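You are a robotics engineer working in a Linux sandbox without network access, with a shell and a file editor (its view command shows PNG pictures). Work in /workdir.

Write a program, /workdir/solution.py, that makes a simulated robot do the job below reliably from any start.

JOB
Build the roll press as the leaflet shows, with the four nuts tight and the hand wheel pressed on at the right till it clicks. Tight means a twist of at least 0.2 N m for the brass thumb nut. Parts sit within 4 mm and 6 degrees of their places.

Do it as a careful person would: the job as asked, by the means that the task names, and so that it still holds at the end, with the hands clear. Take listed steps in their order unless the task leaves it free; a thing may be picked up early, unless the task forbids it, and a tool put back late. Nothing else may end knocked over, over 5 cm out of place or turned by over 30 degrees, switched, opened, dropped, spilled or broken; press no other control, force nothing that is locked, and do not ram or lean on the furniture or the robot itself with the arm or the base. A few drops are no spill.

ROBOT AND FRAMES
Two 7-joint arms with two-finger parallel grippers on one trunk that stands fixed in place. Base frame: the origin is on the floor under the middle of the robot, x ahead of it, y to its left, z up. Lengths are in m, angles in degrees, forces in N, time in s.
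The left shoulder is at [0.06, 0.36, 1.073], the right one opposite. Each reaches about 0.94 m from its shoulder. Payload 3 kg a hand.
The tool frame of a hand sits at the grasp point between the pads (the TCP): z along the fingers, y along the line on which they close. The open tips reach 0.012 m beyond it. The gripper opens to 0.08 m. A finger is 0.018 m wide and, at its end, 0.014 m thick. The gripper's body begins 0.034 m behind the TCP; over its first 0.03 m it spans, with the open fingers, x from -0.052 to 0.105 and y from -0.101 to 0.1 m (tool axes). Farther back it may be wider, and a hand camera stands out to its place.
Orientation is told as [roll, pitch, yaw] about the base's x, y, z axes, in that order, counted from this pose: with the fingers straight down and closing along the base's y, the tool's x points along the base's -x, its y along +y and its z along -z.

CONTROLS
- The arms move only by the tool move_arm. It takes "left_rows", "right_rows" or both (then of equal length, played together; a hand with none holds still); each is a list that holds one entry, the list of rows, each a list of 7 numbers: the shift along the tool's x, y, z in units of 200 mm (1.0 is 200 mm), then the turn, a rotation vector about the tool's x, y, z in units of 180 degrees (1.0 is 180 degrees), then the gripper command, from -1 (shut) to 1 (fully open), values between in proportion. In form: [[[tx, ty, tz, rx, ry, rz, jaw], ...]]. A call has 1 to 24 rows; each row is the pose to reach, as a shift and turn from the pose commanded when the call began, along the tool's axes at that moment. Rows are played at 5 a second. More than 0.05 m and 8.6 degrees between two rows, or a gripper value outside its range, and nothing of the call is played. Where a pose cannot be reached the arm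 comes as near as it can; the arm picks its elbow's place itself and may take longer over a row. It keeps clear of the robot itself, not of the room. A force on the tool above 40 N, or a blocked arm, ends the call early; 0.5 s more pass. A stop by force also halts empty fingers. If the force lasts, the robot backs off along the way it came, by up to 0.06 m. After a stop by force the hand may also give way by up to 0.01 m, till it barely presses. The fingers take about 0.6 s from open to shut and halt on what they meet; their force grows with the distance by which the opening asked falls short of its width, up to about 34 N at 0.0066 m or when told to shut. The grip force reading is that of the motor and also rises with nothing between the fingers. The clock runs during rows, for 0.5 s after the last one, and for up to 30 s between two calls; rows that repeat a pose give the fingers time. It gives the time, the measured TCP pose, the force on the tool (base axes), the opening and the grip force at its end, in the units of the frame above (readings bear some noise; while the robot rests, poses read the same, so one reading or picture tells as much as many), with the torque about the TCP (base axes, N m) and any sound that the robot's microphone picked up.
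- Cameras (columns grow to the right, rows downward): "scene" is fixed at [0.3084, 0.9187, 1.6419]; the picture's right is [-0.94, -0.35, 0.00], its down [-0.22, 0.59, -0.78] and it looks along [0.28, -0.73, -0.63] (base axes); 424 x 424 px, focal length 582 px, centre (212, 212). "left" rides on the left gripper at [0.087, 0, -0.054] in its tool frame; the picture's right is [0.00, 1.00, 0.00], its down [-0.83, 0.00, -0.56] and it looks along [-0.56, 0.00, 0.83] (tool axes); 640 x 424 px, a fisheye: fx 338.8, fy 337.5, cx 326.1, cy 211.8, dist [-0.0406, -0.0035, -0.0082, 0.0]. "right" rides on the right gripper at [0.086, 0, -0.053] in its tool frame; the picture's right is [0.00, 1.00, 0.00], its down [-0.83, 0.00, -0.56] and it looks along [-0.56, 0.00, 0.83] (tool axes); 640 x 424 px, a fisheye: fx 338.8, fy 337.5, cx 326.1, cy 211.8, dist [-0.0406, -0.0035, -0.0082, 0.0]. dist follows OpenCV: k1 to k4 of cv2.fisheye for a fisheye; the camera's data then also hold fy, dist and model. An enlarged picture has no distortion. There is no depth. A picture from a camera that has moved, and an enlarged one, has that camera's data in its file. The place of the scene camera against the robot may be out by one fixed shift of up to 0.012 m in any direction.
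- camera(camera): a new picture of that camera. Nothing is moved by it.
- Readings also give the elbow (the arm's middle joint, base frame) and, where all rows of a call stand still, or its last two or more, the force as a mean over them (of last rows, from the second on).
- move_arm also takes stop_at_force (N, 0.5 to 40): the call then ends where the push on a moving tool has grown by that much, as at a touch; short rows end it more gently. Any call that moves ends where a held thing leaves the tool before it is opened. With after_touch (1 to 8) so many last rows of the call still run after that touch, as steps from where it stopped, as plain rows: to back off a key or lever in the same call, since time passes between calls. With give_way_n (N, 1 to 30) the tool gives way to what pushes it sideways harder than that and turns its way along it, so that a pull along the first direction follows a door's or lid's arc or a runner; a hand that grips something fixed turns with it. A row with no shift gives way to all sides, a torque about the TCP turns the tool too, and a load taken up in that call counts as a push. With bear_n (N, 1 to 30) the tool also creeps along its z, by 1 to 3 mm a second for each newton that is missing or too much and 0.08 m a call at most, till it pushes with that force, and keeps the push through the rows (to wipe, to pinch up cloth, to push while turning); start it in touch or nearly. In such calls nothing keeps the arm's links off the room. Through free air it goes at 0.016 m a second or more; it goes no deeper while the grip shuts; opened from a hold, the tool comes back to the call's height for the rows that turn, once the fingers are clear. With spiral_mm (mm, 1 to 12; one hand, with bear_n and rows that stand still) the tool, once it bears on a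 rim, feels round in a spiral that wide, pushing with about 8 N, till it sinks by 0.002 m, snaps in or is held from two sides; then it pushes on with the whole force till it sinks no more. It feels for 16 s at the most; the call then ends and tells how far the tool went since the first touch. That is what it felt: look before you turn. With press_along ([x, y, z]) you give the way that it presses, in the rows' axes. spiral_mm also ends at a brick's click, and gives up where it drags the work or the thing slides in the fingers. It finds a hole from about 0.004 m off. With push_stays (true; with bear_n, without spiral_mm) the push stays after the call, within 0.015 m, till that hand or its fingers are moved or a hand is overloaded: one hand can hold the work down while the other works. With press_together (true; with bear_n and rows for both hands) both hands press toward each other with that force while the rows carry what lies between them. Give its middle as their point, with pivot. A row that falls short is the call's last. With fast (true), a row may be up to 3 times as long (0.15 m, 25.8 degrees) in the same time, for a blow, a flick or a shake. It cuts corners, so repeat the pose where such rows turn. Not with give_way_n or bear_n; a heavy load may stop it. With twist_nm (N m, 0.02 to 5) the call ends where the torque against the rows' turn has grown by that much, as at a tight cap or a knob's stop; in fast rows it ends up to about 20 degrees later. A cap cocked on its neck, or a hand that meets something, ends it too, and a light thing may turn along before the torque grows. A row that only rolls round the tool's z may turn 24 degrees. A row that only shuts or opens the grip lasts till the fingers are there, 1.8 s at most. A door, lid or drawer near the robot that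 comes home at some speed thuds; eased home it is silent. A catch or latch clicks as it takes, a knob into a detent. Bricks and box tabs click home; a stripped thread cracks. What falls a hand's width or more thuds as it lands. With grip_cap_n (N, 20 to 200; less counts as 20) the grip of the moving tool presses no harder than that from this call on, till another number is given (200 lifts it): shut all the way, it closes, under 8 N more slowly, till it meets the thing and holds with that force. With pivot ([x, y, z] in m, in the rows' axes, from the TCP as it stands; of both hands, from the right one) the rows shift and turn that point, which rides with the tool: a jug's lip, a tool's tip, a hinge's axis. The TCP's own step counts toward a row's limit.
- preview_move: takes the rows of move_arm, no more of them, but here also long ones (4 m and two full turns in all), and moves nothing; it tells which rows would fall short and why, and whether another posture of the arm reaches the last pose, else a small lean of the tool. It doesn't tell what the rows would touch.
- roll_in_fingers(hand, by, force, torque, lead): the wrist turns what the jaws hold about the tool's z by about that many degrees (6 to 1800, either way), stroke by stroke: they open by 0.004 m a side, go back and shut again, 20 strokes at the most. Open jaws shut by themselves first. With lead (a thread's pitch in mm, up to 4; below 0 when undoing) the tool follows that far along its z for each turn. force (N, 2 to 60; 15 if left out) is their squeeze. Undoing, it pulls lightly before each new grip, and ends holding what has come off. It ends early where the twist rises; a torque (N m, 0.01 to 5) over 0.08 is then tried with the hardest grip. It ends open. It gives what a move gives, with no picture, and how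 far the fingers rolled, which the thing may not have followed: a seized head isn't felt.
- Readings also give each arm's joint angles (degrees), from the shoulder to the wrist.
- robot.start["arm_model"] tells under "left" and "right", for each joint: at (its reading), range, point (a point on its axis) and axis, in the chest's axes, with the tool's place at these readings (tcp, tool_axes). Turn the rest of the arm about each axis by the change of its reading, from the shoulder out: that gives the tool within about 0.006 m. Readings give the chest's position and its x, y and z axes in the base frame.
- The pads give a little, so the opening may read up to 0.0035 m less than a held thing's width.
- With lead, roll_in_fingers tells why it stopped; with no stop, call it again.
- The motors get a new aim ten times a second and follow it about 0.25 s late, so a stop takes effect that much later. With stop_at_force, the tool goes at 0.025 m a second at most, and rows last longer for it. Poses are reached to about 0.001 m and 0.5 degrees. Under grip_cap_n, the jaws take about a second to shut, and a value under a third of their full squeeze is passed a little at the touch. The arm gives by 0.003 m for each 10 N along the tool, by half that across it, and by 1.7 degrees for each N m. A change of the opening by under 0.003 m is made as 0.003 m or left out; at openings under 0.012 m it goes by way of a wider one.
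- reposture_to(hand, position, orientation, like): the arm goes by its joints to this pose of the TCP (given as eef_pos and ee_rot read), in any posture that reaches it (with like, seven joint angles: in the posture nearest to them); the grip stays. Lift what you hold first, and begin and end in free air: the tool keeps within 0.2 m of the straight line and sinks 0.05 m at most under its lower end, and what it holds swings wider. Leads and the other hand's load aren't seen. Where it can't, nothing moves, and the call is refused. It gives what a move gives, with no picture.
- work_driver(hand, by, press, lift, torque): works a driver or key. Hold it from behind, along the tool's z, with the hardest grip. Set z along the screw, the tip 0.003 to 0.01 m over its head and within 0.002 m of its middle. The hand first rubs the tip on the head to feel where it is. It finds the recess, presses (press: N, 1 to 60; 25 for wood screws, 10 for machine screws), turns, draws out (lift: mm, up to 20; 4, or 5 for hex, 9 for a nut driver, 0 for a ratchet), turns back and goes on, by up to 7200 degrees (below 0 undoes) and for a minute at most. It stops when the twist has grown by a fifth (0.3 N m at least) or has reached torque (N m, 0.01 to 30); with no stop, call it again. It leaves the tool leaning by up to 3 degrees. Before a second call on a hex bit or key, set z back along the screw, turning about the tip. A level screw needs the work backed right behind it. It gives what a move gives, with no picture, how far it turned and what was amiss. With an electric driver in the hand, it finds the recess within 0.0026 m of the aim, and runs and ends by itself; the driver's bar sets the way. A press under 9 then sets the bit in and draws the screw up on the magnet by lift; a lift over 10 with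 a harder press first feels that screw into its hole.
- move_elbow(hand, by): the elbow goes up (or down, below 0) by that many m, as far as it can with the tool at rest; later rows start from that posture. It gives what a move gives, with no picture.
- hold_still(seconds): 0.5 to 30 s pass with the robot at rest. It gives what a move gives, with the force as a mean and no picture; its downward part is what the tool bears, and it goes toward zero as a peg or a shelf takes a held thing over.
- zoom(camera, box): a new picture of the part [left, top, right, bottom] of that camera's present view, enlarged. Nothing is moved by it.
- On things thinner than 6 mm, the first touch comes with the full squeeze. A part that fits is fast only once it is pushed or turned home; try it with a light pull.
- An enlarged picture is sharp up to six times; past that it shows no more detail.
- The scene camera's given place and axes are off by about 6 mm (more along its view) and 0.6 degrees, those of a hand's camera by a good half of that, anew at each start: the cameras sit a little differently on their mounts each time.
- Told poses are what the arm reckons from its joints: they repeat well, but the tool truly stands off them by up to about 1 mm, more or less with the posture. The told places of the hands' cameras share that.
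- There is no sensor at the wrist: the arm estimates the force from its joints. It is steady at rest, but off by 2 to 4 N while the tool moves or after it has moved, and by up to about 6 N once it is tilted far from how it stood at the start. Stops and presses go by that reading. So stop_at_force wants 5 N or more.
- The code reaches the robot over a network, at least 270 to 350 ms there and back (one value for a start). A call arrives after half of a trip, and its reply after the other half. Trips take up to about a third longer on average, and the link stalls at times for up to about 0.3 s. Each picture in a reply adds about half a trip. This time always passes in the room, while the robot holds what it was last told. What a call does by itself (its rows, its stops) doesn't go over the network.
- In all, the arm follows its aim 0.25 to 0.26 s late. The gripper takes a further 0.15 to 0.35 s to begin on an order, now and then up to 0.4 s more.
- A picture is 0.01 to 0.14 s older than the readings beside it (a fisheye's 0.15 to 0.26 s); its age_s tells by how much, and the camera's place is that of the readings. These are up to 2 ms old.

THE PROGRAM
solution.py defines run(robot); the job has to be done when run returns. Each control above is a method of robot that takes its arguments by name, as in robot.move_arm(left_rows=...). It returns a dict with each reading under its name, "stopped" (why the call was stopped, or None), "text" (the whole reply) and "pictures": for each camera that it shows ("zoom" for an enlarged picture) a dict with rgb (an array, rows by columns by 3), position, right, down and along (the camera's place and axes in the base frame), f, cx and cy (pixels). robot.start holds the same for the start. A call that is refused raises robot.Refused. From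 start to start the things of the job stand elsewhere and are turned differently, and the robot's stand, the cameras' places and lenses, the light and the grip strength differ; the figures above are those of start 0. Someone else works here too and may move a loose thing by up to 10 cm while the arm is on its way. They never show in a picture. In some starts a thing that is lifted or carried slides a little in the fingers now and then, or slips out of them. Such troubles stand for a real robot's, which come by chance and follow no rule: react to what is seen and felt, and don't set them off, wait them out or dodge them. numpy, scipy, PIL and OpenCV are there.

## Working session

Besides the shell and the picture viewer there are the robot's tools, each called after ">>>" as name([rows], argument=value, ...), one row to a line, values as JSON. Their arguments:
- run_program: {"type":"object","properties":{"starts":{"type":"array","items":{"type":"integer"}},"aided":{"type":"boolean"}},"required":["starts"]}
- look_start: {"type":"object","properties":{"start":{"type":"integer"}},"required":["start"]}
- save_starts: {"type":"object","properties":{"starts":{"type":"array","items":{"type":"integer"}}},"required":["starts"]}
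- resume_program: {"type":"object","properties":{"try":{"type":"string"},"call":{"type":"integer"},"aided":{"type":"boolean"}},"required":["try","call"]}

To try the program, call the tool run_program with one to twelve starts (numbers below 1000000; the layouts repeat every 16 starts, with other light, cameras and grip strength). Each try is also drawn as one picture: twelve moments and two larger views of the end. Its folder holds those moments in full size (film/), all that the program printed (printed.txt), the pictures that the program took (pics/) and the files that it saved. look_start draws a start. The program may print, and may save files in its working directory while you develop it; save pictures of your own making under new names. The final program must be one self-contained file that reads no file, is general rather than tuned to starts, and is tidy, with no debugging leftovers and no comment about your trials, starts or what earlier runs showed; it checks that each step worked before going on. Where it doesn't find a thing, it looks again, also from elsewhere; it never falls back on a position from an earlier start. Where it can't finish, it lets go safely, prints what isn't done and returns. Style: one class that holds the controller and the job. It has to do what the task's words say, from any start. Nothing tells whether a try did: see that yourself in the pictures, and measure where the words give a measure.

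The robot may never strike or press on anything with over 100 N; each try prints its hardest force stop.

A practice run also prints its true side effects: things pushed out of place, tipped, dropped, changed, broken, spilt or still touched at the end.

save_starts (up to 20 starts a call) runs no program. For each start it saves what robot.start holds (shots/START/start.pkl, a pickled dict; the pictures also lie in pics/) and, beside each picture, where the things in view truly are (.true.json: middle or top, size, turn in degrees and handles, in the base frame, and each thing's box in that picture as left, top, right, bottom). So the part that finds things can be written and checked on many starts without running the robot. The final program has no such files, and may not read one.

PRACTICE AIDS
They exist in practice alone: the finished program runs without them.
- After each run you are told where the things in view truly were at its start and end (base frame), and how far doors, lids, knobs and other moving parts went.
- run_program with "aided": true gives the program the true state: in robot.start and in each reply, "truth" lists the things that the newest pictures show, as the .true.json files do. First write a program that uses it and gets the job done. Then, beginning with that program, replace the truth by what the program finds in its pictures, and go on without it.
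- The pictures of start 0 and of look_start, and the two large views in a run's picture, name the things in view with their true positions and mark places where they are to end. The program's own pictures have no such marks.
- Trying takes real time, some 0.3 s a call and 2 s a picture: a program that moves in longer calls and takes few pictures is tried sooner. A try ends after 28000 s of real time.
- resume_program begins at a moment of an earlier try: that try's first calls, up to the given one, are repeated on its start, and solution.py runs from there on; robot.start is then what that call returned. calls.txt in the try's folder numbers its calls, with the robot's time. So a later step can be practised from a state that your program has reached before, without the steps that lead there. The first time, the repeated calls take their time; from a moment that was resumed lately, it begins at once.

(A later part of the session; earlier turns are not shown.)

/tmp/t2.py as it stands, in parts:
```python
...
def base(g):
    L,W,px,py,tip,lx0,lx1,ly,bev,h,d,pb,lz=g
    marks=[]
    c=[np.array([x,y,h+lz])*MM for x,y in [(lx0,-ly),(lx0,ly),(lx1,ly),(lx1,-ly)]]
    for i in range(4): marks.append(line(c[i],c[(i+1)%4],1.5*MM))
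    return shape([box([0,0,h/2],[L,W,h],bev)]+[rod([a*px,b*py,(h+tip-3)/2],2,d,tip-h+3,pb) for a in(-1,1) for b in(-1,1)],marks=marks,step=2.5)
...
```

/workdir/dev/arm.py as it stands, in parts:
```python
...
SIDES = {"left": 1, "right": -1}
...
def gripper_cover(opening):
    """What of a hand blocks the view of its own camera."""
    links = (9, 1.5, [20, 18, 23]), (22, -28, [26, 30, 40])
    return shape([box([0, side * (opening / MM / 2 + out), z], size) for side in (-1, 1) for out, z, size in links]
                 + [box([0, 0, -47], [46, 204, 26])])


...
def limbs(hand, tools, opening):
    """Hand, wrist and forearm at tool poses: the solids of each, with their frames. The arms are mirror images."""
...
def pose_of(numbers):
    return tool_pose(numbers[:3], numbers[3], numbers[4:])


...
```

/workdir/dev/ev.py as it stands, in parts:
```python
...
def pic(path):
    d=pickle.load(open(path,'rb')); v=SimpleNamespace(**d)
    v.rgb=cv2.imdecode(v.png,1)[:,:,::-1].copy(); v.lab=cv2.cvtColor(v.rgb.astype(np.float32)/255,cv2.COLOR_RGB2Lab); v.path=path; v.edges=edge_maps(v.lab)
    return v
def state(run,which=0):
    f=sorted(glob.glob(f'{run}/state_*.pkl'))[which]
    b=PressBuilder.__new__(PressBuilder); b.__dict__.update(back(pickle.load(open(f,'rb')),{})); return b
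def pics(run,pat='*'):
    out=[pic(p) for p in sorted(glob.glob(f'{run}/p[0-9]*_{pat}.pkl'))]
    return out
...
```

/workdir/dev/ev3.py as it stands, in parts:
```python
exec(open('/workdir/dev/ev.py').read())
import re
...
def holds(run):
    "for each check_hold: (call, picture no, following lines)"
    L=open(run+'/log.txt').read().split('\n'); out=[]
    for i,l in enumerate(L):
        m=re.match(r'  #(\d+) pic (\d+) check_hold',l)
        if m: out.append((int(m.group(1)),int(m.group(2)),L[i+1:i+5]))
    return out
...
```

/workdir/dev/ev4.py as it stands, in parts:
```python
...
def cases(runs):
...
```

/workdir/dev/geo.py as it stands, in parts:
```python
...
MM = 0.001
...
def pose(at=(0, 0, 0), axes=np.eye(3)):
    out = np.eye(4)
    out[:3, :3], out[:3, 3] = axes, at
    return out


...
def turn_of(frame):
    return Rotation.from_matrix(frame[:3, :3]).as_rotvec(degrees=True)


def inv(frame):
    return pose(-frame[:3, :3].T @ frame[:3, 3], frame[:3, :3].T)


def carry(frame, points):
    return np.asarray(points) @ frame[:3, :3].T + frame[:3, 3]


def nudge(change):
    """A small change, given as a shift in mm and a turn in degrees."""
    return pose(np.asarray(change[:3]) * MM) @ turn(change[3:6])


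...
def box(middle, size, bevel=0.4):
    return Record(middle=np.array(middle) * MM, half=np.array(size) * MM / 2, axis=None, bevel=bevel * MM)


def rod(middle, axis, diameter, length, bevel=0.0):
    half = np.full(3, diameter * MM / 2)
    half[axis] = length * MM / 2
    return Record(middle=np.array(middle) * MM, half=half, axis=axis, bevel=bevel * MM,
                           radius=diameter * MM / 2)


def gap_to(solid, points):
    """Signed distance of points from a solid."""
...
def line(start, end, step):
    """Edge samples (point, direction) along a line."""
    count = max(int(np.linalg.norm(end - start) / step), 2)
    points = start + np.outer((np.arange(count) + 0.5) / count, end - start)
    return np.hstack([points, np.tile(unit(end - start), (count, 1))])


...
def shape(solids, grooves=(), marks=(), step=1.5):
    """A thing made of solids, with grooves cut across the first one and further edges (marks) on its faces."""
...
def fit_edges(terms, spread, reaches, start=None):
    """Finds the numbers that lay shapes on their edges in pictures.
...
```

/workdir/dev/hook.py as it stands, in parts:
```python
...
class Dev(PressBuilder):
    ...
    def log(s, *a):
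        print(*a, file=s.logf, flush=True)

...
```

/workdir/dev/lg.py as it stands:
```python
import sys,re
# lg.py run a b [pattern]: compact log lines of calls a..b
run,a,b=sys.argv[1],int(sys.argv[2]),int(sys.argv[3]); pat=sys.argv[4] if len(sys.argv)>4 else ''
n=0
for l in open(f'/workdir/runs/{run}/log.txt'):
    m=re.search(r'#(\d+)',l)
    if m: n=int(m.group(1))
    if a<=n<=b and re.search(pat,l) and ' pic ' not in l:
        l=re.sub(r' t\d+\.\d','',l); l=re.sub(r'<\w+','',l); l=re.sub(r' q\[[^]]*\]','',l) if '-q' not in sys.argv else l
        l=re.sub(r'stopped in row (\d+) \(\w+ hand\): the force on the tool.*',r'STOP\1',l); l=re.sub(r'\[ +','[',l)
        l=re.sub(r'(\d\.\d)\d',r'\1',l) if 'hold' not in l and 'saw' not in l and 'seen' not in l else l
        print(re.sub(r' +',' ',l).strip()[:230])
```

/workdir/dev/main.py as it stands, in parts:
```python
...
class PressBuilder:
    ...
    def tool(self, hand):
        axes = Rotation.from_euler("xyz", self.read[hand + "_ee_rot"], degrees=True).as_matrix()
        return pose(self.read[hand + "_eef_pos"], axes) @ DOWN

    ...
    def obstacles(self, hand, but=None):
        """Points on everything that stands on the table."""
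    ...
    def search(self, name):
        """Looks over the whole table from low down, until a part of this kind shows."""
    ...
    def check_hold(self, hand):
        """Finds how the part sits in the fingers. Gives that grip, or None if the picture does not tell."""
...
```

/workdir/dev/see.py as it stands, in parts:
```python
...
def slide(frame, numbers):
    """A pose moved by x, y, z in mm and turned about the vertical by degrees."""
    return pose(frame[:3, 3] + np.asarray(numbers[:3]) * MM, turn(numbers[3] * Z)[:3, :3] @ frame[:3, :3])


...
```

View /workdir/v/a.png

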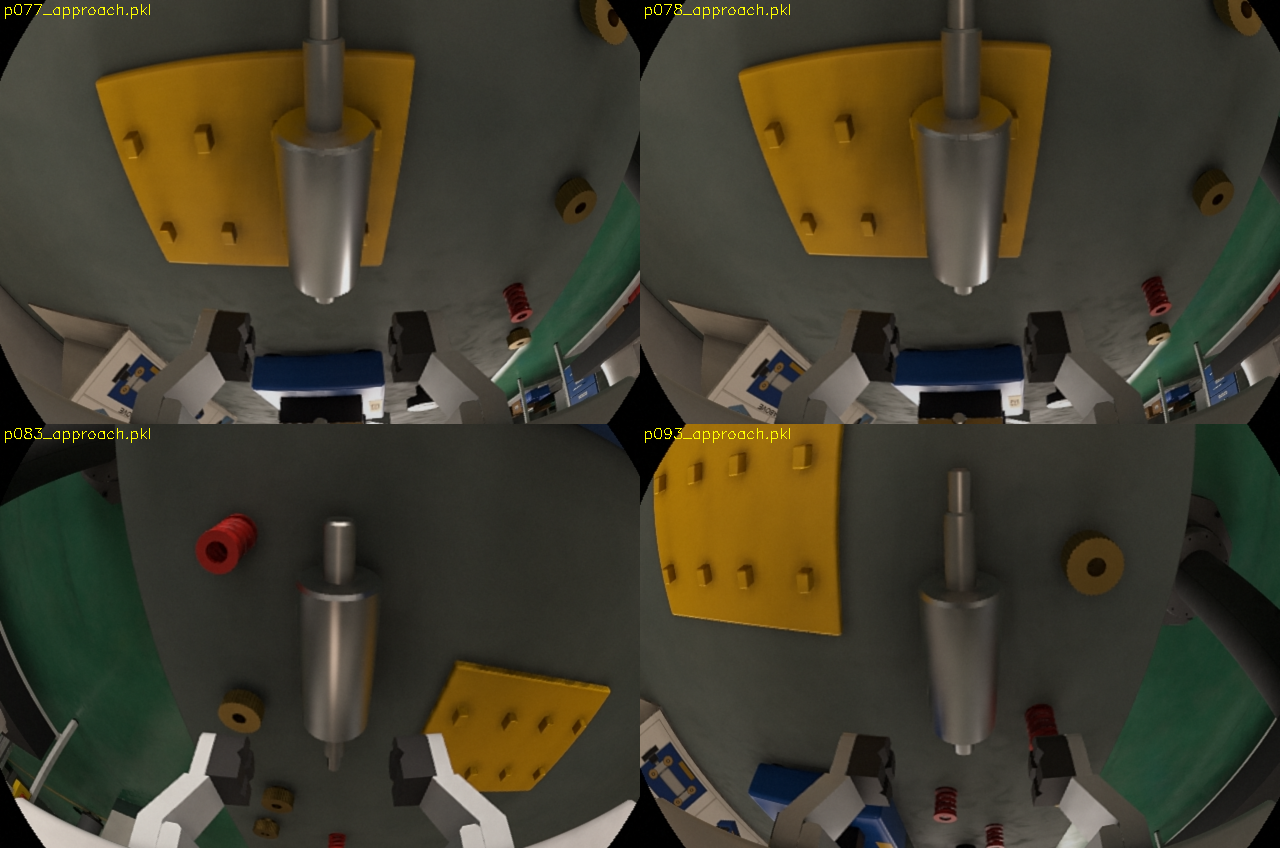

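```bash
cd /workdir && python3 dev/lg.py 010_start11 50 92 'plan|!!|saw|set_jaws' | cut -c1-150; echo;  python3 dev/lg.py 010_start8 318 352 'plan|!!|saw|set_jaws' | cut -c1-150; echo; python3 dev/lg.py 010_start9 217 390 'plan|!!|stop' | cut -c1-150
```

```text
plan[5.8s] saddle left c130 w20 pick 856.6 53.5 763.4 -27 -14 -27 -> TABLE 640.0 124.0 763.4 -150 -15 26
saw[0.4s] | n 16 -> 16
saw[1.4s] sadd/0(854,54,153) s0.86 f0.93; midd/0(879,217,26) s0.75 f0.83; cap/0(760,242,60) s0.74 f0.81; nut/0(705,-239,0) s0.97 f0.85; spri/0(626,-81
plan[6.9s] saddle left c148 w20 pick 854.3 54.5 760.4 -207 -14 -27 -> TABLE 640.0 124.0 760.4 -90 30 -0
saw[2.0s] | n 16 -> 16
saw[1.5s] sadd/0(854,55,153) s0.86 f0.93; midd/0(879,216,27) s0.73 f0.83; cap/0(760,242,60) s0.76 f0.79; nut/0(705,-238,0) s0.99 f0.87; spri/0(626,-81
plan[53.9s] saddle left c116 w20 pick 852.7 55.3 760.4 -53 -26 -20 -> TABLE 640.0 125.7 760.4 -90 -32 0
saw[0.6s] | n 16 -> 16
saw[1.4s] sadd/0(854,54,153) s0.84 f0.95; midd/0(879,216,27) s0.72 f0.86; cap/0(760,242,60) s0.74 f0.81; nut/0(705,-239,0) s0.98 f0.85; spri/0(626,-82
plan[44.3s] saddle left c125 w20 pick 825.4 68.9 760.4 -5 -3 -15 -> TABLE 625.6 -160.0 760.4 -0 -0 -15
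saw[1.3s] | n 16 -> 16
saw[2.0s] sadd/0(854,54,153) s0.87 f0.96; midd/0(879,216,27) s0.74 f0.85; cap/0(760,243,61) s0.70 f0.80; nut/0(705,-239,0) s1.00 f0.78; spri/0(626,-81
plan[46.1s] saddle left c125 w20 pick 824.2 69.6 760.4 -186 -2 -15 -> TABLE 640.0 90.6 760.4 -90 15 -0
saw[0.7s] sadd/0(856,55,153) s0.67 f0.94 | n 16 -> 16
#75 l set_jaws 825.8 70.5 760.3 -186 -2 -15 e[-0.3 0.2 0.0] 0.1 F[-1.7 -1.6 1.2] w20.0
#80 l set_jaws 640.7 85.5 762.0 -90 15 -0 e[0.2 -0.4 0.1] 0.0 F[-0.9 -2.2 2.5] w44.0
saw[0.9s] sadd/0(638,123,-89) s0.72 f0.97 | n 16 -> 16
plan[0.5s] saddle right c27 w20 pick 638.5 122.9 760.4 91 0 -0 -> press 780.2 -152.1 911.1 -0 0 -0
saw[0.7s] sadd/0(641,122,-90) s0.82 f0.86 | n 16 -> 16
#89 r set_jaws 641.8 121.5 759.9 90 0 -0 e[0.6 -0.3 -0.3] 0.0 F[0.1 2. -2.8] w20.0

plan[0.9s] wheel left c82 w51 pick 736.1 228.6 765.7 -45 0 -0 -> TABLE 640.0 150.0 765.7 -60 0 -0
saw[0.5s] | n 1 -> 1
saw[1.3s] whee/0(735,228,0) s0.76 f0.88 | n 0 -> 1
plan[1.1s] wheel left c80 w51 pick 735.3 228.5 765.7 -75 0 -0 -> TABLE 640.0 150.0 765.7 -15 0 -0
saw[0.6s] | n 1 -> 1
saw[1.2s] whee/0(736,228,0) s0.80 f0.88 | n 0 -> 1
plan[1.2s] wheel left c81 w51 pick 735.5 228.3 765.7 -105 0 -0 -> TABLE 640.0 150.0 765.7 -15 0 -0
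saw[1.0s] | n 1 -> 1
saw[1.2s] whee/0(735,229,0) s0.79 f0.88 | n 0 -> 1
plan[1.3s] wheel left c90 w51 pick 735.0 228.6 765.7 75 -5 1 -> TABLE 640.0 150.0 765.7 -15 1 5
saw[0.6s] whee/0(736,228,0) s0.70 f0.87 | n 1 -> 1
#337 l set_jaws 736.1 228.3 766.0 75 -5 1 e[-0.1 0.1 0.1] 0.2 F[1.3 0.4 0. ] w51.1
#342 l set_jaws 640.3 150.1 765.1 -15 1 5 e[0.0 -0.1 -0.6] 0.4 F[-0.1 -0.1 -0.2] w67.0
saw[0.8s] whee/0(640,150,-165) s0.73 f0.82 | n 1 -> 1
plan[0.2s] wheel right c43 w51 pick 639.6 150.0 765.7 60 0 -0 -> press 780.4 4.6 843.2 45 90 0
saw[0.8s] whee/0(641,149,-165) s0.85 f0.87 | n 1 -> 1
#351 r set_jaws 641.1 149.1 765.2 60 -0 -0 e[0.2 0. -0.3] 0.1 F[1.1 -1.1 0.5] w51.1

plan[0.4s] spring left c13 w18 pick 594.1 -149.6 758.7 -75 -10 -3 -> press 807.5 51.4 908.0 -30 -5 -9
#224 l travel 732.8 -18.9 906.0 -46 -7 -6 e[-74.6 -70.3 -37.9] 15.8 F[-1.5 -0.3 0. ] w0.0 stopped in row 9 (left hand): the held thing left the tool; 
!! setback: stopped in row 9 (left hand): the held thing left the tool; the commanded pose is now the measured one
plan[0.6s] spring right c14 w18 pick 742.6 -377.7 758.7 60 9 -5 -> press 807.8 -52.6 909.4 30 5 -9
plan[0.4s] spring left c19 w18 pick 695.2 -55.7 758.7 0 0 -10 -> press 807.5 51.4 908.0 -60 -9 -5
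plan[0.9s] spring left c27 w18 pick 695.3 -56.2 758.7 -30 -5 -9 -> press 807.5 51.4 908.0 -60 -9 -5
plan[2.1s] spring right c41 w18 pick 695.0 -56.2 758.7 -15 -5 -19 -> press 808.1 50.8 909.4 30 10 -17
plan[2.5s] spring right c58 w18 pick 697.1 -58.0 758.7 15 8 -29 -> press 808.1 50.8 909.4 -0 -0 -30
plan[2.5s] spring right c52 w18 pick 696.7 -57.0 758.7 150 -10 -17 -> press 808.1 50.8 909.4 195 5 -19
#275 r pick_up 696.6 -56.9 790.4 150 -10 -18 e[0.0 0.1 31.7] 0.3 F[-1.5 -0.5 0.4] w34.0 STOP1
!! setback: STOP1
plan[2.5s] spring left c64 w18 pick 696.5 -57.1 758.7 30 8 -13 -> press 807.5 51.4 908.0 -60 -13 -7
plan[2.4s] spring left c65 w18 pick 694.9 -55.9 758.7 -210 -10 -17 -> press 807.5 51.4 908.0 -180 -0 -20
#289 l pick_up 697.6 -55.7 790.7 -210 -10 -17 e[0.7 1.2 32.0] 0.1 F[0.1 1.2 1.6] w34.0 STOP1
!! setback: STOP1
plan[5.7s] spring left c80 w18 pick 696.9 -57.0 758.7 0 0 -15 -> press 807.5 51.4 908.0 -60 -13 -7
plan[5.6s] spring left c86 w18 pick 695.0 -55.9 758.7 -30 -5 -9 -> press 807.5 51.4 908.0 -60 -9 -5
plan[7.2s] spring right c101 w18 pick 695.5 -56.1 758.7 -15 -5 -19 -> press 808.1 50.8 909.4 30 10 -17
plan[7.0s] spring right c117 w18 pick 697.2 -57.5 758.7 15 8 -29 -> press 808.1 50.8 909.4 -0 -0 -30
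plan[6.4s] spring right c117 w18 pick 689.5 -55.6 759.6 165 -13 -48 -> press 800.7 52.8 910.3 165 -13 -48
plan[6.5s] spring right c124 w18 pick 697.1 -57.6 758.7 150 -10 -17 -> press 808.1 50.8 909.4 195 5 -19
#350 r pick_up 697.1 -56.6 790.6 150 -10 -18 e[0.6 0.5 31.9] 0.3 F[-0.8 -0.3 2.6] w34.0 STOP1
!! setback: STOP1
plan[6.5s] spring left c122 w18 pick 696.5 -57.1 758.7 30 8 -13 -> press 807.5 51.4 908.0 -60 -13 -7
plan[6.4s] spring left c108 w18 pick 695.2 -56.3 761.7 -135 14 -14 -> press 807.5 51.4 911.0 -150 10 -17
#363 l pick_up 697.6 -55.6 793.1 -135 14 -14 e[0.8 -0. 31.4] 0.5 F[0.4 1.3 1.1] w34.3 STOP1
!! setback: STOP1
plan[6.8s] spring left c140 w18 pick 696.7 -55.6 758.7 0 0 -15 -> press 807.5 51.4 908.0 -60 -13 -7
plan[6.9s] spring right c123 w18 pick 695.3 -56.2 758.7 30 3 -4 -> TABLE 628.0 34.0 758.7 75 5 -1
plan[6.7s] spring right c141 w18 pick 689.6 -59.9 759.6 195 13 -48 -> press 800.7 52.8 910.3 165 -13 -48
```

```bash
cd /workdir && cat > dev/pc.py <<'EOF'
# pc.py run:call ... -> v/a.png with the first picture at or after each call
exec(open('/workdir/dev/ev.py').read())
import re
ims=[]; sc=float(os.environ.get('SC',0.66))
for a in sys.argv[1:]:
    run,call=a.split(':'); L=open(f'runs/{run}/log.txt').read()
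    c,n=next((int(c),int(n)) for c,n in re.findall(r'#(\d+) pic (\d+)',L) if int(c)>=int(call))
    f=glob.glob(f'runs/{run}/p{n:03d}_*')[0]; v=pic(f); im=np.zeros((424,640,3),np.uint8); h,w=v.rgb.shape[:2]; im[:h,:w]=v.rgb[:424,:640,::-1]
    im=cv2.resize(im,None,fx=sc,fy=sc,interpolation=cv2.INTER_AREA); cv2.putText(im,f'{run[9:]} #{c} {os.path.basename(f)[:-4]}',(3,14),0,0.45,(0,255,255),1); ims.append(im)
    if os.environ.get('T'): print(c,[(t['name'].split()[-2:],t['centre'],t['tilt']) for t in v.truth if re.search(os.environ['T'],t['name'])])
k=int(1300//ims[0].shape[1])
while len(ims)%k and len(ims)>k: ims.append(ims[0]*0)
cv2.imwrite('v/a.png',np.vstack([np.hstack(ims[i:i+k]) for i in range(0,len(ims),k)]))
EOF
T='spring|wheel' python3 dev/pc.py 010_start9:270 010_start9:285 010_start8:319 010_start11:51 010_start11:62 010_start4:59 | cut -c1-400
```

```text
270 [(['die', 'spring'], [0.806, -0.052, 0.88], 0), (['die', 'spring'], [0.753, 0.052, 0.88], 0), (['die', 'spring'], [0.696, -0.056, 0.752], 0), (['die', 'spring'], [0.752, -0.052, 0.88], 0)]
287 [(['die', 'spring'], [0.806, -0.052, 0.88], 0), (['die', 'spring'], [0.753, 0.052, 0.88], 0), (['die', 'spring'], [0.696, -0.056, 0.752], 0), (['die', 'spring'], [0.752, -0.052, 0.88], 0)]
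322 [(['die', 'spring'], [0.753, 0.049, 0.88], 0), (['die', 'spring'], [0.807, 0.049, 0.88], 0), (['die', 'spring'], [0.807, 0.152, 0.88], 0), (['die', 'spring'], [0.752, 0.152, 0.88], 0)]
53 [(['die', 'spring'], [0.625, -0.082, 0.752], 0), (['die', 'spring'], [0.606, -0.259, 0.752], 0), (['die', 'spring'], [0.867, -0.177, 0.752], 0), (['die', 'spring'], [0.88, -0.283, 0.752], 0)]
63 [(['die', 'spring'], [0.625, -0.082, 0.752], 0), (['die', 'spring'], [0.606, -0.259, 0.752], 0), (['die', 'spring'], [0.867, -0.177, 0.752], 0), (['die', 'spring'], [0.88, -0.283, 0.752], 0)]
61 [(['die', 'spring'], [0.628, -0.024, 0.752], 0), (['die', 'spring'], [0.762, -0.238, 0.752], 0), (['die', 'spring'], [0.716, -0.265, 0.752], 0), (['die', 'spring'], [0.682, -0.156, 0.752], 0)]
```

View /workdir/v/a.png

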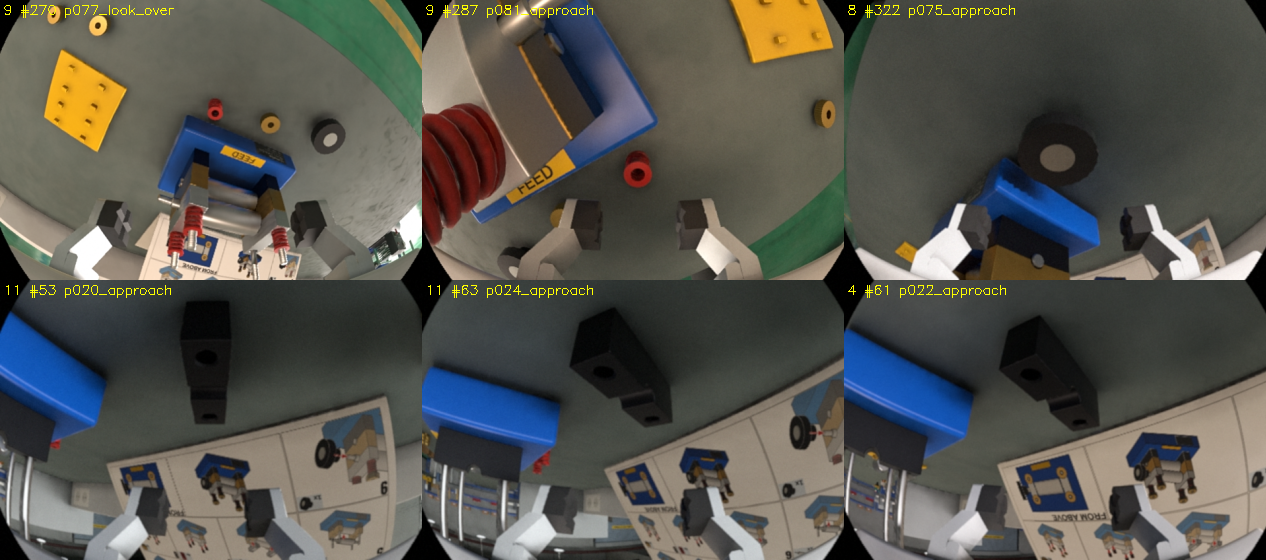

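```bash
cd /workdir && python3 dev/lg.py 010_start9 273 276 '' -q | cut -c1-170; python3 dev/lg.py 010_start11 277 280 '' -q | cut -c1-170; cat > /tmp/a.py <<'EOF'
exec(open('/workdir/dev/ev.py').read())
for run,tag,hand,n in (('010_start9','0277','right',[696.6,-56.9,790.4,150,-10,-18]),('010_start9','0277','left',[697.6,-55.7,790.7,-210,-10,-17]),('010_start9','0352','left',[697.6,-55.6,793.1,-135,14,-14])):
    fs=sorted(glob.glob(f'runs/{run}/state_*.pkl')); b=state(f'runs/{run}',[i for i,f in enumerate(fs) if tag in f][0])
    n=np.array(n,float); n[:3]*=MM; tool=pose_of(n); pts=b.obstacles(hand)
    for dz in (0,-0.032):
      out=[]
      for k,(solids,frame) in enumerate(limbs(hand,pose(dz*Z)@tool,0.034)):
        for j,s in enumerate(solids):
            g=gap_to(s,carry(inv(frame),pts)); out.append((round(g.min()/MM,1),k,j,(pts[g.argmin()]/MM).round().tolist(),(carry(inv(pose(dz*Z)@tool),pts[g.argmin()])/MM).round().tolist()))
      print(hand,dz,sorted(out)[:4])
EOF
python3 /tmp/a.py
```

```text
saw[0.5s] spri/0(697,-57,0) s0.94 f0.93 | n 6 -> 6
#274 r pick_up 696.6 -56.6 798.5 150 -10 -17 e[0.0 0.4 0.8] 0.2 F[-1.8 0.1 1.2] w34.0 q[30 45 -4 96 -29 31 -99]
#275 r pick_up 696.6 -56.9 790.4 150 -10 -18 e[0.0 0.1 31.7] 0.3 F[-1.5 -0.5 0.4] w34.0 q[30 46 -4 96 -29 30 -98] STOP1
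#276 r set_jaws 696.6 -57.0 790.4 150 -10 -17 e[0. -0.1 0. ] 0.1 F[-1.8 -0.3 0.3] w34.0 q[30 46 -4 96 -29 30 -98]
saw[0.6s] spri/0(868,-178,0) s0.87 f0.88 | n 6 -> 6
#278 r pick_up 866.8 -177.9 803.3 117 25 -7 e[-0.2 0.0 -0.0] 0.1 F[2.2 3.3 -1.5] w26.7 q[-9 79 40 46 -17 54 -109]
#279 r pick_up 868.6 -179.1 781.4 117 25 -7 e[1.5 -1.1 17.0] 0.2 F[8.9 1.9 -3.9] w25.7 q[-7 82 39 41 -16 54 -111] STOP1
#280 r set_jaws 868.6 -179.1 781.5 117 25 -7 e[0. 0. 0.1] 0.1 F[9.4 1.2 -4.7] w25.7 q[-7 82 39 41 -16 54 -111]
right 0 [(np.float64(1.0), 0, 3, [721.0, -39.0, 781.0], [8.0, -28.0, 13.0]), (np.float64(5.6), 0, 10, [743.0, -62.0, 869.0], [68.0, -19.0, -59.0]), (np.float64(6.2), 0, 6, [743.0, 41.0, 825.0], [4.0, -108.0, -35.0]), (np.float64(13.1), 0, 0, [690.0, -63.0, 766.0], [-11.0, 9.0, 22.0])]
right -0.032 [(np.float64(1.2), 0, 3, [721.0, -39.0, 754.0], [10.0, -28.0, 8.0]), (np.float64(2.1), 0, 4, [721.0, -24.0, 775.0], [10.0, -41.0, -13.0]), (np.float64(2.2), 0, 10, [777.0, -84.0, 844.0], [108.0, -17.0, -51.0]), (np.float64(2.6), 0, 6, [721.0, 45.0, 781.0], [-20.0, -101.0, -31.0])]
left 0 [(np.float64(1.7), 0, 0, [721.0, -31.0, 780.0], [3.0, -33.0, 12.0]), (np.float64(4.5), 0, 6, [742.0, 42.0, 868.0], [17.0, -107.0, -76.0]), (np.float64(5.2), 0, 10, [746.0, -62.0, 868.0], [68.0, -19.0, -58.0]), (np.float64(11.6), 0, 9, [742.0, -62.0, 868.0], [65.0, -17.0, -59.0])]
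left -0.032 [(np.float64(-0.4), 0, 0, [720.0, -38.0, 753.0], [9.0, -26.0, 9.0]), (np.float64(-0.3), 0, 10, [776.0, -87.0, 842.0], [107.0, -12.0, -51.0]), (np.float64(0.7), 0, 1, [721.0, -23.0, 773.0], [8.0, -40.0, -13.0]), (np.float64(3.0), 0, 2, [721.0, -15.0, 780.0], [7.0, -46.0, -20.0])]
left 0 [(np.float64(0.7), 0, 3, [720.0, -77.0, 780.0], [-3.0, 31.0, 13.0]), (np.float64(10.2), 0, 10, [742.0, -42.0, 868.0], [64.0, 22.0, -56.0]), (np.float64(15.6), 0, 0, [689.0, -53.0, 766.0], [-13.0, -8.0, 24.0]), (np.float64(17.0), 0, 9, [742.0, -42.0, 868.0], [64.0, 22.0, -56.0])]
left -0.032 [(np.float64(-3.4), 0, 3, [720.0, -69.0, 760.0], [6.0, 26.0, 4.0]), (np.float64(-2.6), 0, 4, [720.0, -77.0, 780.0], [7.0, 31.0, -17.0]), (np.float64(-2.1), 0, 10, [763.0, -8.0, 844.0], [104.0, 13.0, -51.0]), (np.float64(2.7), 0, 5, [720.0, -85.0, 780.0], [2.0, 37.0, -19.0])]
```

```bash
cd /workdir && for s in 8 9 10; do grep -B3 "left the tool" runs/010_start$s/log.txt | grep -E "^  #" | grep -E "pick_up|travel|set_jaws" | sed -E 's/ e\[.*F/ F/; s/ q\[[^]]*\]//; s/\(.*hand\): the held.*one//' | cut -c1-140; echo; done; python3 dev/lg.py 010_start10 540 553 'plan|hold|!!|set_jaws' | cut -c1-150;  python3 dev/lg.py 010_start3 343 358 'plan|hold|!!|saw|set_jaws|pick_up' | cut -c1-150
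```

```text
  #123 t312.9 l pick_up<fit_one 830.4 284.6 758.2 12 -0 0 F[-0.3  1.7  0. ] w35.6  
  #124 t314.6 l set_jaws<pick_up 830.3 284.5 758.3 12 -0 0 F[ 0.1  1.7 -0.1] w19.8  
  #125 t315.9 l pick_up<fit_one 830.2 284.6 782.9 12 -0 0 F[-0.3 -0.1 -0.8] w12.2  
  #126 t316.8 l travel<put_on 830.3 284.6 788.3 12 -0 0 F[ 0.6  0.2 -0.4] w0.0 stopped in row 1  
  #187 t448.1 r pick_up<fit_one 770.5 -86.1 760.0 45 7 -7 F[-0.2  1.2 -0.1] w34.6  
  #188 t449.8 r set_jaws<pick_up 770.4 -86.0 759.9 45 7 -7 F[ 0.1  1.3 -0.4] w17.3  
  #189 t451.1 r pick_up<fit_one 770.9 -85.8 784.7 45 7 -7 F[ 0.   0.4 -0.8] w17.3  
  #190 t453.4 r travel<put_on 756.3 21.3 945.3 57 8 -6 F[0.4 0.1 0.3] w0.0 stopped in row 7  {'heard': 'thud'}

  #221 t568.6 l pick_up<fit_one 592.8 -147.9 758.8 -75 -10 -3 F[-1.9 -0.4  1.2] w33.7  
  #222 t570.2 l set_jaws<pick_up 592.9 -147.8 758.8 -75 -10 -3 F[-1.8 -0.4  1.2] w17.2  
  #223 t571.4 l pick_up<fit_one 592.9 -148.7 784.2 -75 -10 -3 F[-0.3  0.3  0.3] w17.2  
  #224 t574.1 l travel<put_on 732.8 -18.9 906.0 -46 -7 -6 F[-1.5 -0.3  0. ] w0.0 stopped in row 9  {'heard': 'thud'}

  #39 t109.7 l pick_up<fit_one 675.2 324.5 760.7 -11 0 -0 F[-1.3 -1.6  0.6] w35.7  
  #40 t111.3 l set_jaws<pick_up 675.1 324.5 760.6 -11 0 -0 F[-0.9 -1.5  0.4] w19.9  
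  #41 t112.6 l pick_up<fit_one 674.9 324.5 784.5 -11 0 -0 F[ 0.7  0.7 -1.8] w19.9  
  #42 t115.4 l travel<put_on 772.4 73.6 947.1 -1 -0 -0 F[ 0.8  0.  -0.3] w0.0 stopped in row 10  {'heard': 'thud'}
  #137 t432.9 r pick_up<fit_one 708.9 112.6 761.0 177 1 -10 F[-0.2  1.6 -1. ] w30.4  
  #138 t434.4 r set_jaws<pick_up 709.2 112.3 761.5 177 1 -10 F[-0.1  1.5  1. ] w19.9  
  #139 t435.7 r pick_up<fit_one 709.4 112.4 785.8 177 1 -10 F[-1.3 -1.3 -2.1] w20.6  
  #140 t436.9 r travel<set_down 709.1 112.2 794.7 177 1 -10 F[-0.3  0.  -3.7] w0.0 stopped in row 1  
  #331 t978.7 r pick_up<fit_one 660.5 -216.2 759.6 90 0 0 F[-0.3  1.6  0.2] w44.1  
  #332 t980.4 r set_jaws<pick_up 660.3 -216.2 759.1 90 0 0 F[-0.9  1.   0.2] w33.2  
  #333 t981.6 r pick_up<fit_one 660.2 -216.8 783.9 90 -0 0 F[ 0.1 -0.3 -8. ] w33.2  
  #334 t983.4 r travel<put_on 695.5 -155.8 880.0 90 0 -2 F[-1.1  0.  -1. ] w0.0 stopped in row 5  
  #534 t1800.5 l pick_up<fit_one 605.3 -253.4 799.5 -45 -10 -11 F[ 1.6 -1.2  0.5] w40.3  
  #535 t1803.0 l pick_up<fit_one 604.3 -252.9 758.5 -45 -10 -11 F[-0.9 -2.1  1.4] w40.3  
  #536 t1804.7 l set_jaws<pick_up 604.2 -252.7 757.5 -45 -10 -11 F[-0.8 -0.8  1.4] w25.0  
  #537 t1806.2 l pick_up<fit_one 604.3 -252.7 782.7 -45 -10 -11 F[2.1 1.5 0.7] w0.0 stopped in row 2  

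plan[0.1s] nut left c22 w26 pick 608.8 -240.9 757.9 -75 -14 -4 -> press 806.9 52.7 917.7 -60 -13 -8
#545 l set_jaws 610.5 -242.9 757.9 -75 -15 -4 e[-0.1 0.0 -0.0] 0.1 F[1.6 0.1 -0.6] w26.0
hold nut [4.06 -0.33 0.85] [-0.08 -35.08 -0. ] s0.93
!! setback: the nut has slid too far in the fingers
hold nut [0.31 0. -0.15] [-0.12 -0.31 -0.04] s0.95
#552 l set_jaws 641.8 187.8 756.6 -75 20 5 e[0.2 -0.0 0.3] 0.1 F[0.8 -0.7 -1.4] w41.6
plan[0.2s] wheel right c46 w51 pick 661.7 235.5 765.4 75 29 -8 -> press 780.1 -93.8 843.2 -90 60 -0
saw[0.7s] | n 1 -> 1
saw[0.7s] whee/0(663,234,0) s0.95 f0.87 | n 0 -> 1
plan[0.2s] wheel right c47 w51 pick 662.7 234.4 765.4 15 8 -29 -> press 780.1 -93.8 843.2 -90 60 -0
saw[0.6s] | n 1 -> 1
saw[0.7s] whee/0(663,234,0) s0.96 f0.87 | n 0 -> 1
plan[0.1s] wheel right c48 w51 pick 662.7 234.4 765.4 195 8 -29 -> press 780.1 -93.8 843.2 90 60 -0
saw[0.8s] whee/0(663,235,0) s0.82 f0.71 | n 1 -> 1
#355 r pick_up 662.9 234.4 804.0 195 8 -29 e[-0.1 -0.2 -0.3] 0.2 F[1.9 1.3 -0.9] w67.6
#356 r pick_up 662.9 234.8 765.6 195 8 -29 e[-0.1 0.2 0.2] 0.2 F[-0.1 3.1 0.9] w67.6
#357 r set_jaws 662.7 234.8 765.5 195 8 -29 e[-0.2 0.1 0.0] 0.2 F[0.4 2. 1.5] w0.0
#358 r set_jaws 662.7 234.8 765.5 195 8 -29 e[-0.2 0.1 0.0] 0.1 F[0.4 2. 1.5] w67.6
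```

```bash
cd /workdir && cp solution.py /tmp/sol_010.py && cat > dev/x_nut.py <<'EOF'


def run(robot):
    hand = "right"; out = open("log.txt", "w")
    def log(*a): print(*a, file=out, flush=True)
    def nut():
        r = robot.camera(camera=hand)
        c = [t for t in r["truth"] if "nut" in t["name"] and abs(t["centre"][0] - 0.807) < 0.01 and abs(t["centre"][1] + 0.152) < 0.01]
        return c and (c[0]["centre"][2], c[0]["yaw"], c[0]["foot_top_z"])
    def show(tag, r):
        log(tag, r["t"], np.round(np.array(r[hand + "_eef_pos"]) * 1000, 1), round(r[hand + "_ee_rot"][2], 1), "T", r[hand + "_wrist_torque"][2], "w", r[hand + "_grip_width"], r[hand + "_grasp_force"],
            r.get("fingers rolled", ""), r.get("strokes", ""), r.get("heard", ""), (r["stopped"] or "")[:90], nut())
    def rows(turns, jaw, **kw):
        return robot.move_arm(**{hand + "_rows": [[[0, 0, 0, 0, 0, a / 180, jaw] for a in turns]]}, **kw)
    log(nut())
    for k in range(4):
        r = robot.roll_in_fingers(hand=hand, by=1800, lead=1.25, torque=0.32, force=35); show("roll", r)
        if r["stopped"]: break
    log(r["text"][:900])
    for t in (0.15, 0.2, 0.25, 0.3, 0.4, 0.5, 0.6):
        show("shut", rows([0] * 5, -1))
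        r = rows([2 * k for k in range(1, 16)], -1, twist_nm=t); show(f"twist {t}", r)
        rows([0] * 4, -0.05)
    log(r["text"][:900])
EOF
cat dev/geo.py dev/x_nut.py > solution.py; sed -n 262,264p runs/010_start4/calls.txt
```

```text
262 693.2 s move_arm
263 695.5 s move_arm
264 761.5 s roll_in_fingers
```

>>> resume_program(try="010_start4", call=263, aided=true)

```text
start 4: the program ran to its end; ended at 915 s after 42 calls; force stops 0; side effects: none; picture: runs/011_start4/film.png
truly, at the start (base frame, m): black saddle block middle [0.657, 0.308, 0.754], turned 44.0 degrees; black saddle block middle [0.859, 0.047, 0.754], turned 79.0 degrees; bronze middle block middle [0.612, -0.149, 0.757], turned -120.0 degrees; bronze middle block middle [0.891, 0.335, 0.757], turned -90.0 degrees; silver cap block middle [0.584, 0.325, 0.752], turned -18.0 degrees; silver cap block middle [0.763, 0.16, 0.752], turned -100.0 degrees; short steel roll middle [0.869, -0.409, 0.763], turned 173.0 degrees; long drive roll middle [0.802, -0.412, 0.763], turned 173.0 degrees; red die spring middle [0.628, -0.024, 0.752], turned 78.0 degrees; red die spring middle [0.762, -0.238, 0.752], turned -65.0 degrees; red die spring middle [0.716, -0.265, 0.752], turned 140.0 degrees; red die spring middle [0.682, -0.156, 0.752], turned 9.0 degrees; brass thumb nut middle [0.8, -0.306, 0.748], turned -84.0 degrees; brass thumb nut middle [0.605, -0.302, 0.748], turned 7.0 degrees; brass thumb nut middle [0.609, -0.382, 0.748], turned 169.0 degrees; brass thumb nut middle [0.708, -0.408, 0.748], turned -5.0 degrees
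truly, at the end (base frame, m): black saddle block middle [0.78, -0.048, 0.794], turned -90.0 degrees; black saddle block middle [0.78, -0.152, 0.794], turned 90.0 degrees; bronze middle block middle [0.78, -0.152, 0.825], turned 90.0 degrees; bronze middle block middle [0.78, -0.048, 0.825], turned -90.0 degrees; silver cap block middle [0.78, -0.049, 0.855], turned 90.0 degrees; silver cap block middle [0.78, -0.152, 0.855], turned -90.0 degrees; short steel roll middle [0.78, -0.101, 0.807], turned 180.0 degrees; long drive roll middle [0.78, -0.112, 0.842], turned 180.0 degrees; red die spring middle [0.753, -0.049, 0.88], turned 81.0 degrees; red die spring middle [0.807, -0.049, 0.88], turned -95.0 degrees; red die spring middle [0.753, -0.152, 0.88], turned 138.0 degrees; red die spring middle [0.807, -0.152, 0.88], turned 68.0 degrees; brass thumb nut middle [0.8, -0.306, 0.748], turned -84.0 degrees; brass thumb nut middle [0.605, -0.302, 0.748], turned 7.0 degrees; brass thumb nut middle [0.609, -0.382, 0.748], turned 169.0 degrees; brass thumb nut middle [0.807, -0.152, 0.9], turned -10.0 degrees
```

```bash
cd /workdir; cut -c1-700 runs/011_start4/log.txt
```

```text
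(0.908, 24.0, [0.9, 0.916])
roll 761.4 [ 807.2 -150.8  911.5] -90.1 T -0.14 w 0.0399 0.1 1050.0 7   (0.904, 50.0, [0.896, 0.912])
roll 824.8 [ 807.1 -150.5  910.7] -90.7 T -0.05 w 0.0396 0.1 900.0 6   (0.901, -135.0, [0.893, 0.909])
roll 861.5 [ 806.9 -150.3  910.2] 98.6 T -0.1 w 0.0388 0.1 209.0 4  the twist at the wrist rose to the torque asked for (0.9, -2.0, [0.892, 0.908])
t: 861.5
left_eef_pos: [0.5989, 0.7004, 1.0201]
left_ee_rot: [-0.3, 0.0, 20.0]
left_contact_force: [0.6, -0.9, -0.5]
left_mean force: [0.59, -0.85, -0.41]
left_wrist_torque: [0.21, -0.14, -0.14]
left_grip_width: 0.0359
left_grasp_force: 0.1
left_joint angles: [-3.4, 20.9, -32.5, 101.9, 13.0, 61.0, -20.5]
left_elbow: [0.2351, 0.415, 1.344]
right_eef_pos: [0.8069, -0.1503, 0.9102]
right_ee_rot: [-0.2, 0.2, 98.6]
right_contact_force: [1.5, 0.4, 2.2]
right_mean force: [1.37, 0.41, 2.06]
right_wrist_torque: [-0.11, 0.33, -0.1]
right_grip_width: 0.0388
right_grasp_force: 0.1
right_joint angles: [6.0, 54.3, 16.5, 60.4, -14.8, 66.9, -76.9]
right_elbow: [0.3588, -0.3051, 1.1928]
chest position: [-0.0001, 0.0001, 1.0729]
chest axes: [[1.0, 0.0, 0.0], [0.0, 1.0, 0.0], [0.0, 0.0, 1.0]]
fingers rolled: 209.0
strokes: 4
stopped: the twist at the wrist rose to the torque asked for
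shut 864.2 [ 806.9 -150.3  910.3] 98.8 T -0.02 w 0.0246 43.0     (0.9, -2.0, [0.892, 0.908])
twist 0.15 865.8 [ 806.9 -150.3  910.3] 98.7 T -0.19 w 0.0246 42.8    stopped in row 2 (right hand): the torque grew by the amount asked; the commanded pose is  (0.9, -3.0, [0.892, 0.908])
shut 870.7 [ 806.9 -150.2  910.3] 99.0 T -0.06 w 0.0246 43.1     (0.9, -3.0, [0.892, 0.908])
twist 0.2 872.4 [ 806.9 -150.3  910.3] 98.4 T -0.17 w 0.0246 43.2    stopped in row 2 (right hand): the torque grew by the amount asked; the commanded pose is  (0.9, -4.0, [0.892, 0.908])
shut 877.1 [ 806.9 -150.3  910.2] 98.7 T 0.02 w 0.0246 43.0     (0.9, -4.0, [0.892, 0.908])
twist 0.25 878.8 [ 806.9 -150.3  910.2] 98.1 T -0.05 w 0.0246 42.9    stopped in row 2 (right hand): the torque grew by the amount asked; the commanded pose is  (0.9, -5.0, [0.892, 0.908])
shut 883.2 [ 806.9 -150.3  910.3] 98.4 T 0.04 w 0.0245 43.4     (0.9, -5.0, [0.892, 0.908])
twist 0.3 884.9 [ 806.9 -150.3  910.3] 97.7 T -0.11 w 0.0246 42.5    stopped in row 2 (right hand): the torque grew by the amount asked; the commanded pose is  (0.9, -5.0, [0.892, 0.908])
shut 889.6 [ 806.9 -150.3  910.3] 97.9 T -0.03 w 0.0245 43.0     (0.9, -5.0, [0.892, 0.908])
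twist 0.4 892.0 [ 806.9 -150.1  910.3] 93.8 T -0.01 w 0.0247 42.6    stopped in row 4 (right hand): the torque grew by the amount asked; the commanded pose is  (0.9, -7.0, [0.892, 0.908])
shut 896.8 [ 806.9 -150.2  910.3] 94.2 T 0.07 w 0.0246 42.8     (0.9, -7.0, [0.892, 0.908])
twist 0.5 901.9 [ 806.9 -150.3  910.3] 64.5 T 0.3 w 0.0246 42.7     (0.9, -8.0, [0.892, 0.908])
shut 906.4 [ 806.9 -150.3  910.3] 63.9 T -0.09 w 0.0246 43.2     (0.9, -8.0, [0.892, 0.908])
twist 0.6 911.9 [ 807.  -150.3  910.3] 34.6 T 0.29 w 0.0245 43.0     (0.9, -9.0, [0.892, 0.908])
t: 911.9
left_eef_pos: [0.5989, 0.7004, 1.0201]
left_ee_rot: [-0.3, 0.0, 20.0]
left_contact_force: [0.8, -0.6, -0.5]
left_wrist_torque: [0.17, -0.15, -0.13]
left_grip_width: 0.0359
left_grasp_force: 0.1
left_joint angles: [-3.4, 20.8, -32.5, 101.9, 13.0, 61.0, -20.5]
left_elbow: [0.2351, 0.415, 1.344]
right_eef_pos: [0.807, -0.1503, 0.9103]
right_ee_rot: [0.0, -0.1, 34.6]
right_contact_force: [1.1, 0.6, 0.1]
right_wrist_torque: [-0.19, 0.4, 0.29]
right_grip_width: 0.0245
right_grasp_force: 43.0
right_joint angles: [11.8, 53.4, 6.5, 60.4, -5.7, 66.4, -16.6]
right_elbow: [0.3539, -0.2891, 1.1948]
right joints allow a turn about the tool's z of: [140.0, -200.0]
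chest position: [-0.0001, 0.0001, 1.0729]
chest axes: [[1.0, 0.0, 0.0], [0.0, 1.0, 0.0], [0.0, 0.0, 1.0]]
```

```bash
cd /workdir && cat > dev/ev5.py <<'EOF'
_n=__name__; __name__='lib'; exec(open('/workdir/dev/ev4.py').read()); __name__=_n
def make(sx,sy,h,px,py,dia,tip,bev,lab):
    posts=[np.array([x,y,0]) for x in (-px,px) for y in (-py,py)]
    L=np.array([[-57.1,-30,0],[-43.8,-30,0],[-43.8,30,0],[-57.1,30,0]])*MM*lab
    return shape([box([0,0,-h/2],[sx,sy,h],bev)]+[rod(p+(tip-68)*Z,2,dia,136,0.95) for p in posts],marks=[line(a,b,2.5*MM) for a,b in zip(L,np.roll(L,1,0))],step=2.5)
models={'old':(119.3,169.2,40.7,27,51.7,7.75,130.3,4.3,1),'scaled':(120,170.1,40.9,27.15,52,7.8,131,4.3,1.0055),'true':(120,170,40,27,52,7.9,130,4.3,1.005)}
for tag in sys.argv[1].split(','):
    B=make(*models[tag]); E=[];Bs=[];H=[]
    for run in sys.argv[2:]:
        b=state(run,1); fixes={}; bases={}; P=pics(run,'calibrate')
        for hand in SIDES:
            guess=b.base[hand]
            terms=[(v,B,lambda n,told=v.told: inv(told@nudge(n[:6]))@slide(guess,n[6:]),[(gripper_cover(v.opening),inv(b.mount[hand]))]) for v in P if v.hand==hand]
            n,hits=fit_edges(terms,[4,4,6,.5,.5,.5,30,30,30,10],[3,2,1.5,1,1,1],start=[*(b.fix[hand][:3,3]/MM),*turn_of(b.fix[hand]),0,0,0,0])
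            fixes[hand]=nudge(n[:6]); bases[hand]=slide(guess,n[6:]); Bs.append((bases[hand][:3,3]-[.78,round(guess[1,3],1),.78])/MM*[1,SIDES[hand],1]); H.append(np.mean([h.mean() for h in hits]))
        for _,call,b,v,name,held,t,true in cases([run]):
            if name not in('middle','cap','nut'): continue
            v.eye=v.told@fixes[v.hand]; true=true-v.base[:3,3]+bases[v.hand][:3,3]
            b.check_hold(v.hand); E.append(v.tool[:3,:3].T@((v.tool@b.held[v.hand].pose)[:3,3]-true)/MM)
    E=np.array(E); print(tag,'hits %.3f'%np.mean(H),'base',np.mean(Bs,0),np.std(Bs,0),'hold',np.median(E,0),1.48*np.median(abs(E-np.median(E,0)),0),flush=True)
EOF
export OMP_NUM_THREADS=1; (python3 dev/ev5.py old,true runs/010_start{1,3,4,5,8,11} &  python3 dev/ev5.py scaled runs/010_start{1,3,4,5,8,11}; wait)
```

```text
scaled hits 0.781 base [-0.038 -0.062 -0.46 ] [0.492 0.504 0.45 ] hold [ 0.243  0.022 -0.048] [0.597 0.323 0.418]
old hits 0.803 base [-0.166 -0.001  0.273] [0.5   0.522 0.458] hold [-0.449 -0.044  1.334] [0.587 0.343 0.423]
true hits 0.771 base [-0.091 -0.088  0.058] [0.491 0.507 0.486] hold [0.488 0.028 0.817] [0.54  0.316 0.413]
```

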